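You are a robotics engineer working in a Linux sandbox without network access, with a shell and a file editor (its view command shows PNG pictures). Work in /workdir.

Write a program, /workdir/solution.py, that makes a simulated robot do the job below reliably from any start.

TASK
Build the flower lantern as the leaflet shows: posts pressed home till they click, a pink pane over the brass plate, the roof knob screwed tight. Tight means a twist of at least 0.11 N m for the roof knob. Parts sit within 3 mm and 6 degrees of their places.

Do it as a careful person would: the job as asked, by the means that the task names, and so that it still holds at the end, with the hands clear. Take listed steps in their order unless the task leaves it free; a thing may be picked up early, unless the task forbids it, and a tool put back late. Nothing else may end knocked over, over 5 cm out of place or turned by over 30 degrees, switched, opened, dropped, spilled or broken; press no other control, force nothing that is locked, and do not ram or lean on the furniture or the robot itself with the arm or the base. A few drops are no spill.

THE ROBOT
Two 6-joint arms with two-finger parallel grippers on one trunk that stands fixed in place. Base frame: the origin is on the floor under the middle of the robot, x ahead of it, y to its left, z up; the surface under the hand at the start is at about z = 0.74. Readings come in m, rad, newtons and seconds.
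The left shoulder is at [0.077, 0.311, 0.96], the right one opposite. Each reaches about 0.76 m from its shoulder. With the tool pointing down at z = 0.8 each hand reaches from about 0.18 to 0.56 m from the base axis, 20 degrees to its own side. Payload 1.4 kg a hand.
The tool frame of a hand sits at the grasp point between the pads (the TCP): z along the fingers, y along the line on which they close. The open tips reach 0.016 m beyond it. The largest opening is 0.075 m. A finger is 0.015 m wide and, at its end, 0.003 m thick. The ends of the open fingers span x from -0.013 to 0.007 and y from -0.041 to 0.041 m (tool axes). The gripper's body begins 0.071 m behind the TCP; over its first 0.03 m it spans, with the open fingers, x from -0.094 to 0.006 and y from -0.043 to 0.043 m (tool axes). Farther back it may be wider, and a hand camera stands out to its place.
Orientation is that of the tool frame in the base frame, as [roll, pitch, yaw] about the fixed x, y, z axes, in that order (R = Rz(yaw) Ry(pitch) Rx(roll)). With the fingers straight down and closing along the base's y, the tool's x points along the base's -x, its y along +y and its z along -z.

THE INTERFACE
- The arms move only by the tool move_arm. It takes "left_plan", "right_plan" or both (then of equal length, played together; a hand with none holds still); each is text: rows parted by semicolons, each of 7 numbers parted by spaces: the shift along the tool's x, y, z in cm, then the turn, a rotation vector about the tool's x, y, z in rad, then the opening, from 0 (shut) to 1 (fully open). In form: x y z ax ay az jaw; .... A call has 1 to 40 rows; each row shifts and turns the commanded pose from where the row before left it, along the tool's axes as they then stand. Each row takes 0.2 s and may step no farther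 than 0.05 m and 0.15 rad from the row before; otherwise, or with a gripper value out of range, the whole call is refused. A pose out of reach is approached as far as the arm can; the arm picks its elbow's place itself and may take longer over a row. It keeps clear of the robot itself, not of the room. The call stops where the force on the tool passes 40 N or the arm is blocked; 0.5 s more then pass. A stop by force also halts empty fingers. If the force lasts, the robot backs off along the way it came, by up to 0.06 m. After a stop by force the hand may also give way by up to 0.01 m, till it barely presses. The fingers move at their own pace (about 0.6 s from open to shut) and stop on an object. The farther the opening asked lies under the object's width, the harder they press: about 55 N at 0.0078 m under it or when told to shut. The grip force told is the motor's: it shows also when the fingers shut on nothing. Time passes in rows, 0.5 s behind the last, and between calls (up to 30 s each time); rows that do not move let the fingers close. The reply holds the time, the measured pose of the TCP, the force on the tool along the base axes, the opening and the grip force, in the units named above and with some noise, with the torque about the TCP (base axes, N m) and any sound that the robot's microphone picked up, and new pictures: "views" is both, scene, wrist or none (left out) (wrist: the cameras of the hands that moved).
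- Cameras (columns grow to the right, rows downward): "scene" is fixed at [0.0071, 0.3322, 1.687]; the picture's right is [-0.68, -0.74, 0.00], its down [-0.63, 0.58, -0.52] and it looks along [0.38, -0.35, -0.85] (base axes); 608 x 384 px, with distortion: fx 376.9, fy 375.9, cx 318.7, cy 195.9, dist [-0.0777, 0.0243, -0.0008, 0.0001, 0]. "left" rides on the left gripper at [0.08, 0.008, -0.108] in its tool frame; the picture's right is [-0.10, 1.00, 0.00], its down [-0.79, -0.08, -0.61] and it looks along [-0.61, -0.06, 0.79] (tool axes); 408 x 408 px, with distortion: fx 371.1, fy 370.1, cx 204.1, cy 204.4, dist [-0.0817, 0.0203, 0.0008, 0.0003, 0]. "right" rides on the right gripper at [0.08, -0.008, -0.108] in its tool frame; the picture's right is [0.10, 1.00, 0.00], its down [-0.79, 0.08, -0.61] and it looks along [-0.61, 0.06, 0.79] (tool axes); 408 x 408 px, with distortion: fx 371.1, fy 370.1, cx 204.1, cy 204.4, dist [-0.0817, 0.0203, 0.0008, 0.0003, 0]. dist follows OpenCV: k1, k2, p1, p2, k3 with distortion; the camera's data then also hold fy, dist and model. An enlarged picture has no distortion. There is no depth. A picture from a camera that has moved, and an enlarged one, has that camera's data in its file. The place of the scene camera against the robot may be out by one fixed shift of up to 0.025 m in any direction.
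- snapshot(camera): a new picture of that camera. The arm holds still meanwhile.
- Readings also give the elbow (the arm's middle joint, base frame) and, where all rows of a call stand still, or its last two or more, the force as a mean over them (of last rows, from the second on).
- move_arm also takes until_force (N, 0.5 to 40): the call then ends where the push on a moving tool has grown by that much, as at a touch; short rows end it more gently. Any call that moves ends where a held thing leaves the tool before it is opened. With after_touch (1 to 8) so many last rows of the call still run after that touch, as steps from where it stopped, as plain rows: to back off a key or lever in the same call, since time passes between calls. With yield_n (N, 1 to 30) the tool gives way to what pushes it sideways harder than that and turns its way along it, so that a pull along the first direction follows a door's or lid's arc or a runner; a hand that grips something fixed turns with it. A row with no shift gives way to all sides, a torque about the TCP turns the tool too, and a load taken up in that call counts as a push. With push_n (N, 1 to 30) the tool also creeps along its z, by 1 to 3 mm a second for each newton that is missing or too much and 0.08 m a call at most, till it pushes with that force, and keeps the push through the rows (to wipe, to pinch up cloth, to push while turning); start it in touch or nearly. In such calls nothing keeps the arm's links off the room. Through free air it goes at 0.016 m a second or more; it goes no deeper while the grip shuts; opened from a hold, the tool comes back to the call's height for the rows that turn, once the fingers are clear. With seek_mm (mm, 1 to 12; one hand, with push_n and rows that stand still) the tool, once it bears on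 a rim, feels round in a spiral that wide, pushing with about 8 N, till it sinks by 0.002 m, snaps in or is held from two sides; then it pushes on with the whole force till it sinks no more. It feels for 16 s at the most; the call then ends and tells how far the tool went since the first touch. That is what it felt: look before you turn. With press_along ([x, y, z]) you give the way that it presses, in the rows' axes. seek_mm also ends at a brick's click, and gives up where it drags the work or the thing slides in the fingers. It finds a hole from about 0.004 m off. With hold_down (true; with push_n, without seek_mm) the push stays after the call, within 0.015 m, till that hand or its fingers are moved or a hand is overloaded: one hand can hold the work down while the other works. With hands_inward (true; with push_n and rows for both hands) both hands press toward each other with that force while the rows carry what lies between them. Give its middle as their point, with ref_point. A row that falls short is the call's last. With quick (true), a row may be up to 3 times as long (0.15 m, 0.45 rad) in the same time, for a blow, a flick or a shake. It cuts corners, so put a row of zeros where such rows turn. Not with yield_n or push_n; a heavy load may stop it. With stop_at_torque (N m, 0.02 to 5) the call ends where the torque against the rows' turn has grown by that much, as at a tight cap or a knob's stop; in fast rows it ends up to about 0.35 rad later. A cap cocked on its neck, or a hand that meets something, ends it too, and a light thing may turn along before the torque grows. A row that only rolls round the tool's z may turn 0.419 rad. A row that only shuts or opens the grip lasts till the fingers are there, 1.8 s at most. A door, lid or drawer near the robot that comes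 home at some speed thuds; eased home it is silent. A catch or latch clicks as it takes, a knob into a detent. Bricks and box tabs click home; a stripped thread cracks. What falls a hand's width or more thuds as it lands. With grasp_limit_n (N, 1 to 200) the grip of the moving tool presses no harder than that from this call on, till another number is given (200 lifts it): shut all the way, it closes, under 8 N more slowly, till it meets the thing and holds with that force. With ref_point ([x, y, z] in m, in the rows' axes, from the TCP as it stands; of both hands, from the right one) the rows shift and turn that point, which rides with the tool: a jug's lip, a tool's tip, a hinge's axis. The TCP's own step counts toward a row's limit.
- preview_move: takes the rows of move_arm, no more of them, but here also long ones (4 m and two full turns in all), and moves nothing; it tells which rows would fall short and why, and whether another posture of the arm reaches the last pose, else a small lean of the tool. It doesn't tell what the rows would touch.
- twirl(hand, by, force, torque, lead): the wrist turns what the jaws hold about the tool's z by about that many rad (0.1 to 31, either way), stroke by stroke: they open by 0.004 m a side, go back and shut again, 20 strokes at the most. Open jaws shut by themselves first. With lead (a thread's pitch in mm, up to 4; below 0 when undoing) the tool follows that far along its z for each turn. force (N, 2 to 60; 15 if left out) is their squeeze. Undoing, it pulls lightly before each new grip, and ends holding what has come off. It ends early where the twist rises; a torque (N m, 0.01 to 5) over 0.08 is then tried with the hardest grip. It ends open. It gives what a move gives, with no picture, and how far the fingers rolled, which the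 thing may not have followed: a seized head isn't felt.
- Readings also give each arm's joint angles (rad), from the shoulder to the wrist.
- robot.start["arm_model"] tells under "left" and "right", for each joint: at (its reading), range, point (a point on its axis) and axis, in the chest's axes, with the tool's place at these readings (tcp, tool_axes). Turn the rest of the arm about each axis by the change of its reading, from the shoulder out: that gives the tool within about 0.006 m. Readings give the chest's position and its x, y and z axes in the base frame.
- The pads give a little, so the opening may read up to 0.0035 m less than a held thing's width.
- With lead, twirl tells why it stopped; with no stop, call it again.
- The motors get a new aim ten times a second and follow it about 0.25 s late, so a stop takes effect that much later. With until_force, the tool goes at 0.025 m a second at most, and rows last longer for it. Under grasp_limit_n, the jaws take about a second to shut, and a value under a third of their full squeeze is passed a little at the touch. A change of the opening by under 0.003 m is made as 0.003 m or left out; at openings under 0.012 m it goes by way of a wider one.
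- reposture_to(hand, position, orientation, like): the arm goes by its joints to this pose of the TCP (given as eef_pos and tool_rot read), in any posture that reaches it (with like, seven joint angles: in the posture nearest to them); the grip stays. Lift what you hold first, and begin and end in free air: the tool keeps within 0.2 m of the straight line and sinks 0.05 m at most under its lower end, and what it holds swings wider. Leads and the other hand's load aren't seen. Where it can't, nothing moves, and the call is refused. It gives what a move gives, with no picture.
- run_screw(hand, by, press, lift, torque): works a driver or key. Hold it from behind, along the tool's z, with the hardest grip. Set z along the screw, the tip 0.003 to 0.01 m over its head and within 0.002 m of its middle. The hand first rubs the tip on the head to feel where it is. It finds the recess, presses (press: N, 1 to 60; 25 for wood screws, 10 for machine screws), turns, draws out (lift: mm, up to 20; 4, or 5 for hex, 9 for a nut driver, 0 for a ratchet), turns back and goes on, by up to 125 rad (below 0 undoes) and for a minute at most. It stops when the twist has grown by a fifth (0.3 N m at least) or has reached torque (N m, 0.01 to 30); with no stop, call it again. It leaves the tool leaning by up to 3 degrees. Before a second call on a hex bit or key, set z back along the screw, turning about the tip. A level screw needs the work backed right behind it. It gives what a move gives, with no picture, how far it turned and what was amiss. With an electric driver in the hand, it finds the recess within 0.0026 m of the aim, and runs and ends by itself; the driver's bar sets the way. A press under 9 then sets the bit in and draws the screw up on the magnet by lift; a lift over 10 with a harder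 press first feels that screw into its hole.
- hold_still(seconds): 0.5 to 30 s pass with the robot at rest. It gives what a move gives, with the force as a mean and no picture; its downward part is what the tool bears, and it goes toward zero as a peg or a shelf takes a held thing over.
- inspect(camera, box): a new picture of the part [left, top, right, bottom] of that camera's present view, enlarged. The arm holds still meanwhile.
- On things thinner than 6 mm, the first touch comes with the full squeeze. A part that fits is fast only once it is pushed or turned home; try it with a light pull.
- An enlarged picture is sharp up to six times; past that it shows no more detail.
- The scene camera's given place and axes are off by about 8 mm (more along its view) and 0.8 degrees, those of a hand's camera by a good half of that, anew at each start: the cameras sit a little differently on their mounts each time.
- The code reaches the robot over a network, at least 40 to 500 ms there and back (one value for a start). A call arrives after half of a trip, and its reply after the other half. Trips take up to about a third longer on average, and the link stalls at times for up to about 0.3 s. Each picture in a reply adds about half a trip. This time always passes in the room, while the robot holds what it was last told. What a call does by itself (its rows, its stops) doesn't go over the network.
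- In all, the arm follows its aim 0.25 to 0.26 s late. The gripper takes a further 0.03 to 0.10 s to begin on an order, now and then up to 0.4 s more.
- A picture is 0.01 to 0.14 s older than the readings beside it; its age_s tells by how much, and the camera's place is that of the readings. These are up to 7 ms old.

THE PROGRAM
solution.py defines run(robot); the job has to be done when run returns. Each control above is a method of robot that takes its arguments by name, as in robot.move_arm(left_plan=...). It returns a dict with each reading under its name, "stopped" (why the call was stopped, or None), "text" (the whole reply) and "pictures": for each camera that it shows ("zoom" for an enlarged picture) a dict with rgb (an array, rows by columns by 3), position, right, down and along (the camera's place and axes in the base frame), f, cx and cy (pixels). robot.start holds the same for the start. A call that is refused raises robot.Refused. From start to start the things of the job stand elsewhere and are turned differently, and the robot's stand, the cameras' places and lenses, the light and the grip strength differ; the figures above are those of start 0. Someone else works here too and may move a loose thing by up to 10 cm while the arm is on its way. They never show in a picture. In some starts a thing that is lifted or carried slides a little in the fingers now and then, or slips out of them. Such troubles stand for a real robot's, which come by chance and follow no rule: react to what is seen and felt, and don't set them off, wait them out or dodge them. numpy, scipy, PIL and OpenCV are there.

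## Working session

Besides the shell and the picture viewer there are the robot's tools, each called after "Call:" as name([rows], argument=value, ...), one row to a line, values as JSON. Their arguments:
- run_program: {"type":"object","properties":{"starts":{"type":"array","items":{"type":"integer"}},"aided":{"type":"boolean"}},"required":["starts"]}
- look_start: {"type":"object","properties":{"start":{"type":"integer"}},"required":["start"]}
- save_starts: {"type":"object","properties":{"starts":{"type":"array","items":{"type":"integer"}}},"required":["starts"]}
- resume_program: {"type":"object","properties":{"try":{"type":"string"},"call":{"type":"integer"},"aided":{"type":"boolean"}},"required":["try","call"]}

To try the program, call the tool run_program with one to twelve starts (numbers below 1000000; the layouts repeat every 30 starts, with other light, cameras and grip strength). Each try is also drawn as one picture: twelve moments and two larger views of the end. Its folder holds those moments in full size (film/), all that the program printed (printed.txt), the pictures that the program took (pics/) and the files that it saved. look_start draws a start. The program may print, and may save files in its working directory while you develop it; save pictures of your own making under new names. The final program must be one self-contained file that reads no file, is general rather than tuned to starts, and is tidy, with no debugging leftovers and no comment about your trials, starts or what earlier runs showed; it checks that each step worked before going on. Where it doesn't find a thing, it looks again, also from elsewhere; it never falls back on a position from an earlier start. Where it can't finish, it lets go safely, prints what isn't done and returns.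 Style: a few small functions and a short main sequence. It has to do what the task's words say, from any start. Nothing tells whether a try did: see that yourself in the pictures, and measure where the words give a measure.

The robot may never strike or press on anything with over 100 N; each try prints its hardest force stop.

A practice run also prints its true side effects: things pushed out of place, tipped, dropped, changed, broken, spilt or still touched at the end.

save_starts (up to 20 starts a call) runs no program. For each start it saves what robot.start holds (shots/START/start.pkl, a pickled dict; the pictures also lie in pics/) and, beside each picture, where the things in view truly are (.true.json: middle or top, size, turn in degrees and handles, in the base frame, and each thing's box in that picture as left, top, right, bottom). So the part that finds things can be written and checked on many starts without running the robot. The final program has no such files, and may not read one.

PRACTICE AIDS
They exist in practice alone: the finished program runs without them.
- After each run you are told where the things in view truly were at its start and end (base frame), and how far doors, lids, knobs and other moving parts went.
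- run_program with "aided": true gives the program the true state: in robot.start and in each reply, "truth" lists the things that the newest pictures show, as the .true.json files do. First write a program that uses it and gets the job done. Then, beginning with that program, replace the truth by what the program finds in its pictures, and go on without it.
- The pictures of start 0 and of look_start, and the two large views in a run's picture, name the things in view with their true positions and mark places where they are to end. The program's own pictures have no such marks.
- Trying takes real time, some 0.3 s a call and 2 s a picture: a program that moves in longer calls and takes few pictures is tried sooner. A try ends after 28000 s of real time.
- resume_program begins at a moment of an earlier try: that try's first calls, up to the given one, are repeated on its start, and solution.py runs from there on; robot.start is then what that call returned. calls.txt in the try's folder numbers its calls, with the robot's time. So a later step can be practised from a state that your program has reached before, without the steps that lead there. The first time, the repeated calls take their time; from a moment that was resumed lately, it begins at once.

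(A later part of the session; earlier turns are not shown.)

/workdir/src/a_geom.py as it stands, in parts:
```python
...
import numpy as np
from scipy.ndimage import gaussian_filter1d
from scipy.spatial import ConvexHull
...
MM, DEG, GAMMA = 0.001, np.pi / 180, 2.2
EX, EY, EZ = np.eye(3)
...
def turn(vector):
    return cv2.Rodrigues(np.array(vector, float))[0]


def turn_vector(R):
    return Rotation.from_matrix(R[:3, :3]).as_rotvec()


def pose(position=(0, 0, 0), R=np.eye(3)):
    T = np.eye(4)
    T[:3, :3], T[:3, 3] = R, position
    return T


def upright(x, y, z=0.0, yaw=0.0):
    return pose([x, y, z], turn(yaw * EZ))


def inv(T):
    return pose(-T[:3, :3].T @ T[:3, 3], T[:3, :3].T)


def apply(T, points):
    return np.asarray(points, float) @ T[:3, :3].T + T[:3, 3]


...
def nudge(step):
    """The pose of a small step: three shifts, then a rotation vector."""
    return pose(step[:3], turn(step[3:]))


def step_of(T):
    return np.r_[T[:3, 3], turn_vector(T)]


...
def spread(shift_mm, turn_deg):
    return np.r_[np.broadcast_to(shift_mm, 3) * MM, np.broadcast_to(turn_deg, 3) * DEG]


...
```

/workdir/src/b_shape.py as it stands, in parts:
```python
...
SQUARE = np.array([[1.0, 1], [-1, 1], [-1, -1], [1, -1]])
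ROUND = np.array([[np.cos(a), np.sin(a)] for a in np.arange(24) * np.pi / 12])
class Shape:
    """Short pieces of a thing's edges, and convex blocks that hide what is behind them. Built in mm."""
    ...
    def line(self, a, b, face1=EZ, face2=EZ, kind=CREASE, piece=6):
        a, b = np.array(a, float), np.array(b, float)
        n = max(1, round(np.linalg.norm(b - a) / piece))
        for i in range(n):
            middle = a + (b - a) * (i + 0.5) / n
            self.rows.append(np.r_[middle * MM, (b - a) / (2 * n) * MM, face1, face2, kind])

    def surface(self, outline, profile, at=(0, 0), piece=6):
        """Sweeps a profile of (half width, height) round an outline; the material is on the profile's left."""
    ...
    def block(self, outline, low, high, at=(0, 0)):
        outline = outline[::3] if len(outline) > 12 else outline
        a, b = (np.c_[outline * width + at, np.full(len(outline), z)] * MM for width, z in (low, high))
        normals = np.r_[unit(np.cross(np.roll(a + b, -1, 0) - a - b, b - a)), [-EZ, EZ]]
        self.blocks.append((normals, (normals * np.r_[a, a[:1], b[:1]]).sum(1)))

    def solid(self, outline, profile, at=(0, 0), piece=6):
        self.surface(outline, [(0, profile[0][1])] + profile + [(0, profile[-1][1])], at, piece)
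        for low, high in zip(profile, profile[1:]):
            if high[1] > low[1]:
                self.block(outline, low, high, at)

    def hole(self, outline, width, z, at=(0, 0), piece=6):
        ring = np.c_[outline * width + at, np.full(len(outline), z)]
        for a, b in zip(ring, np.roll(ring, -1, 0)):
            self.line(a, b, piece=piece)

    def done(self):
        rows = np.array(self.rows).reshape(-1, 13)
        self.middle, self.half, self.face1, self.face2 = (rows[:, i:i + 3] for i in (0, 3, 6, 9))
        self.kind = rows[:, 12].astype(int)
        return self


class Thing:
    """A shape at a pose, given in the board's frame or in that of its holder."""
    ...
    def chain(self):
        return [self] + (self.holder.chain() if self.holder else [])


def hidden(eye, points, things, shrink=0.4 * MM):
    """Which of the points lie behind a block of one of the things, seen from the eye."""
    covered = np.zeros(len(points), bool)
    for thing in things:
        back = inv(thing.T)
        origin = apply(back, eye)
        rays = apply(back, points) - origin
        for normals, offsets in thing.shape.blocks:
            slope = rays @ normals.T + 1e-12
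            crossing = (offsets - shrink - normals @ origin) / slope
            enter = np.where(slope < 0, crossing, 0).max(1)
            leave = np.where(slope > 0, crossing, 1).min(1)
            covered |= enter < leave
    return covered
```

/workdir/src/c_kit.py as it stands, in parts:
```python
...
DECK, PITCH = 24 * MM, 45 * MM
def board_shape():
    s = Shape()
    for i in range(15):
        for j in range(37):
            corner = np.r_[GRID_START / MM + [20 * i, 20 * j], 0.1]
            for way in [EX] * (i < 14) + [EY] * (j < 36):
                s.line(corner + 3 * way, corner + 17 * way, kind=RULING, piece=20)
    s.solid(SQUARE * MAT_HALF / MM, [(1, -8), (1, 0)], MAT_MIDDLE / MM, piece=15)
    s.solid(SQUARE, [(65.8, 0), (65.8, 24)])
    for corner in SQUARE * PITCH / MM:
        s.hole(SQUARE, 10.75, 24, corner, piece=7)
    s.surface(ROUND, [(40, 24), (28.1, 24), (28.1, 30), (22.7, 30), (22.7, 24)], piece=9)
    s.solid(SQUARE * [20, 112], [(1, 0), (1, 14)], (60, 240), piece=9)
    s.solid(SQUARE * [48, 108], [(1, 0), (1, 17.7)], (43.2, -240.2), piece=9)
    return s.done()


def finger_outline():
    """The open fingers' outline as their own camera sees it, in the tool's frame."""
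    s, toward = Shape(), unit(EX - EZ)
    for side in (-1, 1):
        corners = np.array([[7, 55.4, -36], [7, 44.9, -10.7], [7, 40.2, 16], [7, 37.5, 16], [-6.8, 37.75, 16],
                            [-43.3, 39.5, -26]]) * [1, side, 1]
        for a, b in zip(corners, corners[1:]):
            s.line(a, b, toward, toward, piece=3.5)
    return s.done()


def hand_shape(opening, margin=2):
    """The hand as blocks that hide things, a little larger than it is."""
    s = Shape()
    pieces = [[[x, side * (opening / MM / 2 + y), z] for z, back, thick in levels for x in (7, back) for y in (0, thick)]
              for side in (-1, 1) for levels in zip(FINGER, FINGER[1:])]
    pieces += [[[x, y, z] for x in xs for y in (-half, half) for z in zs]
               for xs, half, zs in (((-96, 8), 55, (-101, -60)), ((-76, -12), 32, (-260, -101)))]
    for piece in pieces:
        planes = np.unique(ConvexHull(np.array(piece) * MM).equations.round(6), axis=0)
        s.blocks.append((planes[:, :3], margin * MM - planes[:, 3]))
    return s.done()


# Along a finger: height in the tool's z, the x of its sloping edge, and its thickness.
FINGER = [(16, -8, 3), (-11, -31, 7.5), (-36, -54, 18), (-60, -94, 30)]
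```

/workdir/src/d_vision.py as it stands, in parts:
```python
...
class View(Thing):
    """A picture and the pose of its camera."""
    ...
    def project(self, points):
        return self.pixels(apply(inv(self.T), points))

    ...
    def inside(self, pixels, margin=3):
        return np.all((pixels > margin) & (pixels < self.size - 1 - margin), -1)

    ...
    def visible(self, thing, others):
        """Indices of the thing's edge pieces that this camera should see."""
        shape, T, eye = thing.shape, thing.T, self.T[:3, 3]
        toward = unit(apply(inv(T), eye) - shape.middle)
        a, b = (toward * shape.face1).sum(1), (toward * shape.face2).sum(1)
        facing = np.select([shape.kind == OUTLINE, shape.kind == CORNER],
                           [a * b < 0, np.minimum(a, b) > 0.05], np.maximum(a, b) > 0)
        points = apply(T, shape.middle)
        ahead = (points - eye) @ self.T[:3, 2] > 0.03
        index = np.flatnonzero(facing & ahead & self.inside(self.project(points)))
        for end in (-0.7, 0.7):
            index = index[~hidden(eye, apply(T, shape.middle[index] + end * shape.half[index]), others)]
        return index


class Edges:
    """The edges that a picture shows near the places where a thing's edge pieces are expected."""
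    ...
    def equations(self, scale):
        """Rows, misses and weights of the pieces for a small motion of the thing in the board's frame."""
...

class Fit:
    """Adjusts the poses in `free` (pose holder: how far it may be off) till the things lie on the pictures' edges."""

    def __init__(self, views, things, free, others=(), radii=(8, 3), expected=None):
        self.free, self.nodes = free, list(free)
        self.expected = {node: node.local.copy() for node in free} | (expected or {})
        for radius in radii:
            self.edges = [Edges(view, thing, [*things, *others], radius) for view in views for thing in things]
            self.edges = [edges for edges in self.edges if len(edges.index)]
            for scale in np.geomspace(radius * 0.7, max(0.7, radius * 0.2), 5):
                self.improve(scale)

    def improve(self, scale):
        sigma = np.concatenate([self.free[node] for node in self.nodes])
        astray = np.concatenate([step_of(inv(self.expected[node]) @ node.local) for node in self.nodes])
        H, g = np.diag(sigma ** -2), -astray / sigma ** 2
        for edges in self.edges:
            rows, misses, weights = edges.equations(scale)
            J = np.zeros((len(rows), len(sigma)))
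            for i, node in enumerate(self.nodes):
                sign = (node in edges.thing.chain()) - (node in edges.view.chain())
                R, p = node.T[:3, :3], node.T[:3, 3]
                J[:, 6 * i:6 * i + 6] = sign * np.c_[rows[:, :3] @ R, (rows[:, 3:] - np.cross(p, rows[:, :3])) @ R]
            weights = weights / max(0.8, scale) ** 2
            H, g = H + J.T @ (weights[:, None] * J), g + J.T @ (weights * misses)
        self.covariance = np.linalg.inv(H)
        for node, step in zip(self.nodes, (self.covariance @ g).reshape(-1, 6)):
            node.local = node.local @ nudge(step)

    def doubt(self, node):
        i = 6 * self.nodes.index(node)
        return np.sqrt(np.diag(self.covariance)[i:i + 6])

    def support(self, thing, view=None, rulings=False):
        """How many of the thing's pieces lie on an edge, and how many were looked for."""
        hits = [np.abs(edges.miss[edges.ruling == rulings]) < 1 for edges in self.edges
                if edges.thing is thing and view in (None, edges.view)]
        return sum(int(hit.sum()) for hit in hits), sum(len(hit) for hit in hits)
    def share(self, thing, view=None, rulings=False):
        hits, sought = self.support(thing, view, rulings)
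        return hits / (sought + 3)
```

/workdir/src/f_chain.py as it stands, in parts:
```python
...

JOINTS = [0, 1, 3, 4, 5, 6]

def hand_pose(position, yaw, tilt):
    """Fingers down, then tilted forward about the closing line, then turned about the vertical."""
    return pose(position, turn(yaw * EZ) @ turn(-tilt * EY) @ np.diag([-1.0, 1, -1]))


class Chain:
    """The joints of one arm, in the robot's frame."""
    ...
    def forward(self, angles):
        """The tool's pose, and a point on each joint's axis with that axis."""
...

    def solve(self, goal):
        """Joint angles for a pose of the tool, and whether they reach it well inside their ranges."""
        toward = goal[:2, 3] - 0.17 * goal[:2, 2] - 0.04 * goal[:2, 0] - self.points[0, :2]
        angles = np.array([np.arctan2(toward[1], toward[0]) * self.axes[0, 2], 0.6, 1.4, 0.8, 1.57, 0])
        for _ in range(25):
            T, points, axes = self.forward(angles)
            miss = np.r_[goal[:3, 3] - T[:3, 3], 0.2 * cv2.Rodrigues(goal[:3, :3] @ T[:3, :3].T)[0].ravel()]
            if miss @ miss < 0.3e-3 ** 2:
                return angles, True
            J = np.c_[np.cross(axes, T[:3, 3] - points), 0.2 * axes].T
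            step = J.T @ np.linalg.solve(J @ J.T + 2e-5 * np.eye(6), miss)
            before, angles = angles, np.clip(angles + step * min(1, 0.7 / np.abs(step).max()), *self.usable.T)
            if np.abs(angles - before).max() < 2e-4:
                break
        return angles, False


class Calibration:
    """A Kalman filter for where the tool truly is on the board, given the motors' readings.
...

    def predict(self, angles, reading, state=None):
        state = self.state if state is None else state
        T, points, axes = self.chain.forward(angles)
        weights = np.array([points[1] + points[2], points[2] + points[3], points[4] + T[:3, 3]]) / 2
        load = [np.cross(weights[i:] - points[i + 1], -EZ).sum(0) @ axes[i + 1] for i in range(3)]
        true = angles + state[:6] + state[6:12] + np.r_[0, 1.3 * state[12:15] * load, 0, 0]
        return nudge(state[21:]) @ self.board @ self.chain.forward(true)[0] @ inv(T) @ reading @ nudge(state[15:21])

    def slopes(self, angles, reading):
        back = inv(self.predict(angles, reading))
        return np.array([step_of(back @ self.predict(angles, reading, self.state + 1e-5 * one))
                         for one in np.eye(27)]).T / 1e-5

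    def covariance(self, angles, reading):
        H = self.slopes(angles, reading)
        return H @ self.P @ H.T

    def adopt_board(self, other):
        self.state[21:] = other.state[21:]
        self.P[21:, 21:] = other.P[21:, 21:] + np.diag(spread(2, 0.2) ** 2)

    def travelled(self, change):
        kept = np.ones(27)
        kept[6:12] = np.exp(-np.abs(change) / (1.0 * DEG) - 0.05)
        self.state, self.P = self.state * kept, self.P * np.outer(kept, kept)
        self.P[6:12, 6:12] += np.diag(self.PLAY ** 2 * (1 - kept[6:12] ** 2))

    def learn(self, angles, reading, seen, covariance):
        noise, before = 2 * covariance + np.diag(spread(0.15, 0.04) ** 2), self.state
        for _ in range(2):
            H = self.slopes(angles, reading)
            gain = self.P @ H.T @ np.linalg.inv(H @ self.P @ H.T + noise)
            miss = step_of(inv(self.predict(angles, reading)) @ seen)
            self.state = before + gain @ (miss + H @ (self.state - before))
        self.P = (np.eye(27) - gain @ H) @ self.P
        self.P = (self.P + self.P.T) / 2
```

```bash
cd /workdir && python3 - <<'E'
s=open('src/b_shape.py').read()
s=s.replace('''    def done(self):
        rows = np.array(self.rows).reshape(-1, 13)
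        self.middle, self.half, self.face1, self.face2 = (rows[:, i:i + 3] for i in (0, 3, 6, 9))
        self.kind = rows[:, 12].astype(int)
        return self
''','''    def hull(self, points):
        planes = np.unique(ConvexHull(np.array(points) * MM).equations.round(6), axis=0)
        self.blocks.append((planes[:, :3], -planes[:, 3]))

    def done(self):
        rows = np.array(self.rows).reshape(-1, 13)
        self.middle, self.half, self.face1, self.face2 = (rows[:, i:i + 3] for i in (0, 3, 6, 9))
        self.kind = rows[:, 12].astype(int)
        self.normals = np.concatenate([np.zeros((0, 3))] + [normals for normals, _ in self.blocks])
        self.offsets = np.concatenate([[]] + [offsets for _, offsets in self.blocks])
        self.firsts = np.cumsum([0] + [len(offsets) for _, offsets in self.blocks])[:-1]
        self.radius = np.linalg.norm(self.middle, axis=1).max() if len(rows) else np.inf
        return self
''')
s=s.replace('''    def hole(self, outline, width, z, at=(0, 0), piece=6):
        ring = np.c_[outline * width + at, np.full(len(outline), z)]
        for a, b in zip(ring, np.roll(ring, -1, 0)):
            self.line(a, b, piece=piece)
''','''    def hole(self, outline, width, z, at=(0, 0), piece=6, face=EZ):
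        ring = np.c_[outline * width + at, np.full(len(outline), z)]
        for a, b in zip(ring, np.roll(ring, -1, 0)):
            self.line(a, b, face, face, piece=piece)
''')
i=s.index('def hidden')
s=s[:i]+'''def hidden(eye, points, things, shrink=0.4 * MM):
    """Which of the points lie behind a block of one of the things, seen from the eye."""
    covered = np.zeros(len(points), bool)
    for thing in things:
        shape, back = thing.shape, inv(thing.T)
        if not shape.blocks:
            continue
        origin = apply(back, eye)
        slope = (apply(back, points) - origin) @ shape.normals.T + 1e-12
        crossing = (shape.offsets - shrink - shape.normals @ origin) / slope
        enter = np.maximum.reduceat(np.where(slope < 0, crossing, 0), shape.firsts, axis=1)
        leave = np.minimum.reduceat(np.where(slope > 0, crossing, 1), shape.firsts, axis=1)
        covered |= (np.maximum(enter, 0) < np.minimum(leave, 1)).any(1)
    return covered


def clearance(points, radii, things, enough=0.03):
    """The least room between balls round the points and the blocks of the things."""
    room = enough
    for thing in things:
        shape, T = thing.shape, thing.T
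        near = np.linalg.norm(points - T[:3, 3], axis=1) - radii < shape.radius + room
        if near.any():
            gaps = apply(inv(T), points[near]) @ shape.normals.T - shape.offsets
            room = min(room, (np.maximum.reduceat(gaps, shape.firsts, axis=1).min(1) - radii[near]).min())
    return room
'''
open('src/b_shape.py','w').write(s)

s=open('src/c_kit.py').read()
i=s.index('def finger_outline')
board=s[:i]; 
board=board.replace("    s.solid(SQUARE * [20, 112]","    s.block(ROUND, (28.1, 24), (28.1, 30))\n    s.solid(SQUARE * [20, 112]")
parts='''def cup_shape():
    s = Shape()
    s.solid(ROUND, [(20, 0), (22, 2), (22, 20)], piece=9)
    s.hole(ROUND, 19, 20)
    return s.done()


def candle_shape():
    s = Shape()
    s.solid(ROUND, [(16.5, 0), (18, 1.5), (18, 44)], piece=9)
    s.solid(ROUND[::3], [(2.2, 45), (3.8, 51), (1.2, 61)], piece=9)
    return s.done()


def post_shape():
    s = Shape()
    for quarter in range(4):
        R = turn(quarter * np.pi / 2 * EZ)
        top = np.array([[9.9, -9.9, 110], [9.9, -2.5, 110], [6, -2.5, 110], [6, 2.5, 110], [9.9, 2.5, 110],
                        [9.9, 9.9, 110]]) @ R.T
        for a, b in zip(top, top[1:]):
            s.line(a, b, piece=4)
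        for corner, face, low in ((top[1], EX, 14), (top[4], EX, 14), (top[5], EY, 0)):
            s.line([*corner[:2], low], corner, R @ EX, R @ face, piece=8)
        s.line(top[0] * [1, 1, 0], top[5] * [1, 1, 0], R @ EX, -EZ, piece=4)
    s.block(SQUARE, (9.9, 0), (9.9, 110))
    s.solid(ROUND[::2], [(4, 110), (4, 116.2), (2.3, 118)])
    return s.done()


def pane_shape():
    s = Shape()
    s.solid(SQUARE * [38, 1.5], [(1, 0), (1, 98)])
    return s.done()


def frame_shape():
    s = Shape()
    s.surface(SQUARE, [(32, 0), (60.8, 0), (60.8, 11), (32, 11), (32, 0), (60.8, 0)])
    for corner in SQUARE * PITCH / MM:
        s.hole(ROUND[::2], 5.2, 11, corner)
    for half, middle in (([14.4, 60.8], [46.4, 0]), ([60.8, 14.4], [0, 46.4])):
        for side in (-1, 1):
            s.block(SQUARE * half, (1, 0), (1, 11), side * np.array(middle))
    return s.done()


def roof_shape():
    s = Shape()
    s.solid(SQUARE, [(31, 0), (31, 7)], piece=15)
    s.solid(SQUARE, [(65.8, 7), (65.8, 11), (19, 40.5)])
    s.solid(ROUND, [(14.6, 40.5), (14.6, 60.5)])
    s.solid(ROUND[::2], [(3.8, 60.5), (3.8, 68.3), (2.5, 70)])
    return s.done()


def knob_shape():
    s = Shape()
    s.solid(ROUND, [(9, 0), (9, 9), (14, 13), (14, 23), (10, 25.7), (5, 27.5)])
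    s.hole(ROUND[::2], 3.5, 0, face=-EZ)
    return s.done()


def room_shape():
    """The table, and a leaning wall where the leaflet stands."""
    s = Shape()
    s.block(SQUARE, (2000, -100), (2000, -8))
    s.hull([[x, y, z] for x, z in ((172, -8), (245, 265), (400, -8), (400, 265)) for y in (-450, 450)])
    return s.done()


'''
hand='''

# Along a finger: height in the tool's z, the x of its sloping edge, and its thickness.
FINGER = np.array([(16, -8, 3), (-11, -31, 7.5), (-36, -54, 18), (-60, -94, 30)])


'''+s[i:s.index('def hand_shape')]+'''def hand_shape(opening):
    """The hand as blocks that hide things, a little larger than it is."""
    s = Shape()
    for side in (-1, 1):
        for levels in zip(FINGER, FINGER[1:]):
            s.hull([[x, side * (opening / MM / 2 + y), z + 1.5] for z, back, thick in levels
                    for x in (8.5, back - 2) for y in (-1, thick + 2)])
    s.block(SQUARE * [54, 57], (1, -101), (1, -58), (-44, 0))
    s.block(SQUARE, (34, -260), (34, -101), (-44, 0))
    return s.done()


def hand_balls():
    """Balls that cover the shut hand: x, y, z, radius, and the side to which the ball goes as the hand opens."""
    balls = []
    for z in np.r_[16:-12:-4, -12:-61:-8]:
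        back, thick = (np.interp(-z, -FINGER[:, 0], FINGER[:, i]) for i in (1, 2))
        balls += [[x, side * y, z, 0, side] for x in np.linspace(7, back, int((7 - back) / 7) + 2)
                  for y in (0, thick) for side in (-1, 1)]
    balls += [[x, y, z, 17, 0] for x in np.linspace(-84, -4, 6) for y in np.linspace(-42, 42, 6) for z in (-75, -95)]
    balls += [[-44, 0, z, 38, 0] for z in range(-125, -226, -25)]
    balls += [[x, 0, -116, 12, 0] for x in range(0, 71, 14)] + [[87, 0, -117, 26, 0]]
    return np.array(balls) * [MM, MM, MM, MM, 1]


HAND_BALLS = hand_balls()
'''
open('src/c_kit.py','w').write((board+parts).rstrip('\n')+'\n'+hand)

s=open('src/d_vision.py').read()
i=s.index('class Fit:'); j=s.index('        for edges in self.edges:\n            rows')
s=s[:i]+'''class Fit:
    """Adjusts poses till the things lie on the pictures' edges.

    `free` maps each thing or camera that may move to how far it may be off: six deviations or their covariance.
    """

    def __init__(self, views, things, free, others=(), radii=(8, 3)):
        self.views, self.things, self.nodes = list(views), things, list(free)
        self.others = list(dict.fromkeys([*things, *others]))
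        self.expected = [node.local.copy() for node in free]
        self.prior = block_diag(*(np.linalg.inv(doubt) if doubt.ndim > 1 else np.diag(doubt ** -2)
                                  for doubt in free.values()))
        self.refine(radii)

    def refine(self, radii, more_views=()):
        self.views += more_views
        for radius in radii:
            self.edges = [Edges(view, thing, self.others, radius) for view in self.views for thing in self.things]
            self.edges = [edges for edges in self.edges if len(edges.index)]
            for scale in np.geomspace(radius * 0.7, max(0.7, radius * 0.2), 5):
                self.improve(scale)

    def undo(self):
        for node, local in zip(self.nodes, self.expected):
            node.local = local

    def improve(self, scale):
        astray = np.concatenate([step_of(inv(local) @ node.local) for node, local in zip(self.nodes, self.expected)])
        H, g = self.prior, -self.prior @ astray
'''+s[j:]
s=s.replace("J = np.zeros((len(rows), len(sigma)))","J = np.zeros((len(rows), len(g)))")
s=s.replace("weights = weights / max(0.8, scale) ** 2","weights = weights / max(1.0, scale) ** 2")
s=s.replace('''    def doubt(self, node):
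        i = 6 * self.nodes.index(node)
        return np.sqrt(np.diag(self.covariance)[i:i + 6])
''','''    def doubt(self, node):
        i = 6 * self.nodes.index(node)
        return self.covariance[i:i + 6, i:i + 6]
''')
s=s.replace('''        index = np.flatnonzero(facing & ahead & self.inside(self.project(points)))
        for end in (-0.7, 0.7):
            index = index[~hidden(eye, apply(T, shape.middle[index] + end * shape.half[index]), others)]
''','''        index = np.flatnonzero(facing & ahead & self.inside(self.project(points)))
        for end in (-0.7, 0.7):
            if len(index):
                index = index[~hidden(eye, apply(T, shape.middle[index] + end * shape.half[index]), others)]
''')
open('src/d_vision.py','w').write(s)
s=open('src/a_geom.py').read()
s=s.replace("from scipy.ndimage","from scipy.linalg import block_diag\nfrom scipy.ndimage")
open('src/a_geom.py','w').write(s)

s=open('src/f_chain.py').read()
s=s.replace('''    def solve(self, goal):
        """Joint angles for a pose of the tool, and whether they reach it well inside their ranges."""
        toward = goal[:2, 3] - 0.17 * goal[:2, 2] - 0.04 * goal[:2, 0] - self.points[0, :2]
        angles = np.array([np.arctan2(toward[1], toward[0]) * self.axes[0, 2], 0.6, 1.4, 0.8, 1.57, 0])
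''','''    def solve(self, goal, errors=0):
        """Joint angles for a pose of the tool, and whether they reach it well inside their ranges."""
        toward = goal[:2, 3] - 0.17 * goal[:2, 2] - 0.04 * goal[:2, 0] - self.points[0, :2]
        angles = np.array([np.arctan2(toward[1], toward[0]) * self.axes[0, 2], 0.6, 1.4, 0.8, 1.57, 0])
''').replace("T, points, axes = self.forward(angles)\n            miss","T, points, axes = self.forward(angles + errors)\n            miss")
i=s.index('    def covariance(')
s=s[:i]+'''    def covariance(self, angles, reading):
        H = self.slopes(angles, reading)
        return H @ self.P @ H.T + np.diag(spread(0.15, 0.04) ** 2)

    def adopt_board(self, other):
        self.state[21:] = other.state[21:]
        self.P[21:, 21:] = other.P[21:, 21:] + np.diag(spread(2, 0.2) ** 2)

    def travelled(self, change):
        kept = np.ones(27)
        kept[6:12] = np.exp(-np.abs(change) / (1.0 * DEG) - 0.05)
        self.state, self.P = self.state * kept, self.P * np.outer(kept, kept)
        self.P[6:12, 6:12] += np.diag(self.PLAY ** 2 * (1 - kept[6:12] ** 2))

    def learn(self, angles, reading, seen, doubt):
        """Takes over a pose of the tool, with its covariance, that was fitted with this filter's as the prior."""
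        before, prior = self.state, self.covariance(angles, reading)
        for _ in range(2):
            H = self.slopes(angles, reading)
            gain = self.P @ H.T @ np.linalg.inv(H @ self.P @ H.T + np.diag(spread(0.15, 0.04) ** 2))
            miss = step_of(inv(self.predict(angles, reading)) @ seen)
            self.state = before + gain @ (miss + H @ (self.state - before))
        kept = np.eye(27) - gain @ H
        self.P = kept @ self.P @ kept.T + gain @ (doubt + np.diag(spread(0.15, 0.04) ** 2)) @ gain.T
'''
s=s.replace("before, prior = self.state, self.covariance(angles, reading)","before = self.state")
s=s.replace('''    def predict(self, angles, reading, state=None):
        state = self.state if state is None else state
        T, points, axes = self.chain.forward(angles)
        weights = np.array([points[1] + points[2], points[2] + points[3], points[4] + T[:3, 3]]) / 2
        load = [np.cross(weights[i:] - points[i + 1], -EZ).sum(0) @ axes[i + 1] for i in range(3)]
        true = angles + state[:6] + state[6:12] + np.r_[0, 1.3 * state[12:15] * load, 0, 0]
        return nudge(state[21:]) @ self.board @ self.chain.forward(true)[0] @ inv(T) @ reading @ nudge(state[15:21])
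''','''    def errors(self, angles, state):
        """How far the joints truly stand from their readings."""
        T, points, axes = self.chain.forward(angles)
        weights = np.array([points[1] + points[2], points[2] + points[3], points[4] + T[:3, 3]]) / 2
        load = [np.cross(weights[i:] - points[i + 1], -EZ).sum(0) @ axes[i + 1] for i in range(3)]
        return state[:6] + state[6:12] + np.r_[0, 1.3 * state[12:15] * load, 0, 0]

    def predict(self, angles, reading, state=None):
        state = self.state if state is None else state
        true, read = (self.chain.forward(a)[0] for a in (angles + self.errors(angles, state), angles))
        return nudge(state[21:]) @ self.board @ true @ inv(read) @ reading @ nudge(state[15:21])

    @property
    def robot_on_board(self):
        return nudge(self.state[21:]) @ self.board
''')
open('src/f_chain.py','w').write(s)
E
cat > src/g_arm.py <<'E'


def camera_pose(picture):
    axes = np.c_[picture["right"], picture["down"], picture["along"]]
    return pose(picture["position"], Rotation.from_matrix(axes).as_matrix())


class Arm(Thing):
    """One arm. As a thing it is the hand, at its best known pose on the board."""

    def __init__(self, robot, side):
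        super().__init__(None, np.eye(4), name=side)
        self.robot, self.side, self.sign = robot, side, 1 if side == "left" else -1
        self.joints = Chain(robot.start, side)
        self.calibration = Calibration(self.joints, upright(-0.47, 0, -0.748))
        self.angles, self.jaw, self.held = np.array(robot.start[side + "_joint angles"])[JOINTS], OPEN, None
        self.home, self.located = hand_pose([0.25, self.sign * 0.42, 0.99], 0, 0), False
        self.read(robot.start)
        self.mount = inv(self.reading) @ camera_pose(robot.start["pictures"][side])

    def read(self, reply):
        side, angles = self.side, np.array(reply[self.side + "_joint angles"])[JOINTS]
        self.calibration.travelled(angles - self.angles)
        self.reply, self.angles = reply, angles
        self.reading = pose(reply[side + "_eef_pos"], Rotation.from_euler("xyz", reply[side + "_tool_rot"]).as_matrix())
        self.force, self.opening = np.array(reply[side + "_wrist_force"]), reply[side + "_opening"]
        self.shape = hand_shape(self.opening)
        self.local = self.calibration.predict(self.angles, self.reading)
        self.errors = self.calibration.errors(self.angles, self.calibration.state)

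    def posture(self, T):
        """The joints' readings for a pose of the hand on the board, and whether the arm reaches it."""
        return self.joints.solve(inv(self.calibration.robot_on_board) @ T, self.errors)

    def reaches(self, T):
        return np.linalg.norm(T[:3, 3] - self.shoulder) < 0.8 and self.posture(T)[1]

    @property
    def shoulder(self):
        return apply(self.calibration.robot_on_board, self.joints.points[0])

    def reading_for(self, T):
        """What the motors have to read for the hand to be truly at that pose."""
        reading = self.reading @ inv(self.local) @ T
        return reading @ inv(self.calibration.predict(self.posture(T)[0], reading)) @ T

    def rows(self, start, end, stride=0.03, swing=0.11):
        shift, rotation = end[:3, 3] - start[:3, 3], turn_vector(inv(start) @ end)
        n = int(np.ceil(max(np.linalg.norm(shift) / stride, np.linalg.norm(rotation) / swing, 1e-3)))
        return [np.r_[100 * shift / n @ start[:3, :3] @ turn(rotation * i / n), rotation / n, self.jaw / OPEN]
                for i in range(n)]

    def still(self, count=1):
        return [np.r_[np.zeros(6), self.jaw / OPEN]] * count

    def send(self, rows, **options):
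        """Plays the rows; returns why they were stopped, if they were."""
        for first in range(0, len(rows), 40):
            plan = "; ".join(" ".join(f"{value:.5f}" for value in row) for row in rows[first:first + 40])
            self.read(self.robot.move_arm(**{self.side + "_plan": plan}, **options))
            if self.reply["stopped"]:
                break
        return self.reply["stopped"]

    def go_by_readings(self, *readings, stride=0.03, **options):
        legs = zip((self.reading, *readings), readings)
        return self.send([row for leg in legs for row in self.rows(*leg, stride)] + self.still(), **options)

    def go(self, *goals, **options):
        return self.go_by_readings(*map(self.reading_for, goals), **options)

    def steer(self, goal, tip=np.zeros(3), within=0.4 * MM):
        """Small corrections till the readings put the hand at the goal; the tip is the point that matters."""
        for _ in range(5):
            miss = step_of(inv(self.local) @ goal)
            if np.linalg.norm(miss[:3] + np.cross(miss[3:], tip)) < within and np.linalg.norm(miss[3:]) < 0.4 * DEG:
                return
            self.go_by_readings(self.reading @ nudge(0.75 * miss))

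    def grip(self, opening, **options):
        self.jaw = min(opening, OPEN)
        return self.send(self.still(), **options)

    def view(self):
        return View(self.robot.snapshot(camera=self.side)["pictures"][self.side], self.mount, self)

    def close_view(self, view, point, half=68):
        """An enlarged picture round a point, if the view shows it."""
        pixel = view.project(point)
        if not view.inside(pixel, 0):
            return []
        middle = np.clip(pixel, half, view.size - half).astype(int)
        box = [int(edge) for edge in (*(middle - half), *(middle + half))]
        return [View(self.robot.inspect(camera=self.side, box=box)["pictures"]["zoom"], self.mount, self)]

    def doubt(self):
        return self.calibration.covariance(self.angles, self.reading)

    def learn(self, fit):
        self.calibration.learn(self.angles, self.reading, self.local, fit.doubt(self))

    def fit_mount(self, view):
        """Finds how the camera sits on the hand from the outline of the open fingers; tells whether it did."""
        picture = dict(rgb=np.clip(view.rgb, 30, 80), f=view.focal[0], fy=view.focal[1], cx=view.centre[0],
                       cy=view.centre[1], dist=view.dist)
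        plain, fingers = View(picture, self.mount), Thing(finger_outline(), np.eye(4))
        fit = Fit([plain], [fingers], {plain: spread(4, 0.4)}, radii=(32, 12, 4, 2))
        if fit.share(fingers) > 0.7:
            self.mount = view.local = plain.local
        return fit.share(fingers) > 0.7
E
sed -i 's/^JOINTS = \[0, 1, 3, 4, 5, 6\]/JOINTS, OPEN = [0, 1, 3, 4, 5, 6], 0.075/' src/f_chain.py
```

```text
(no output)
```

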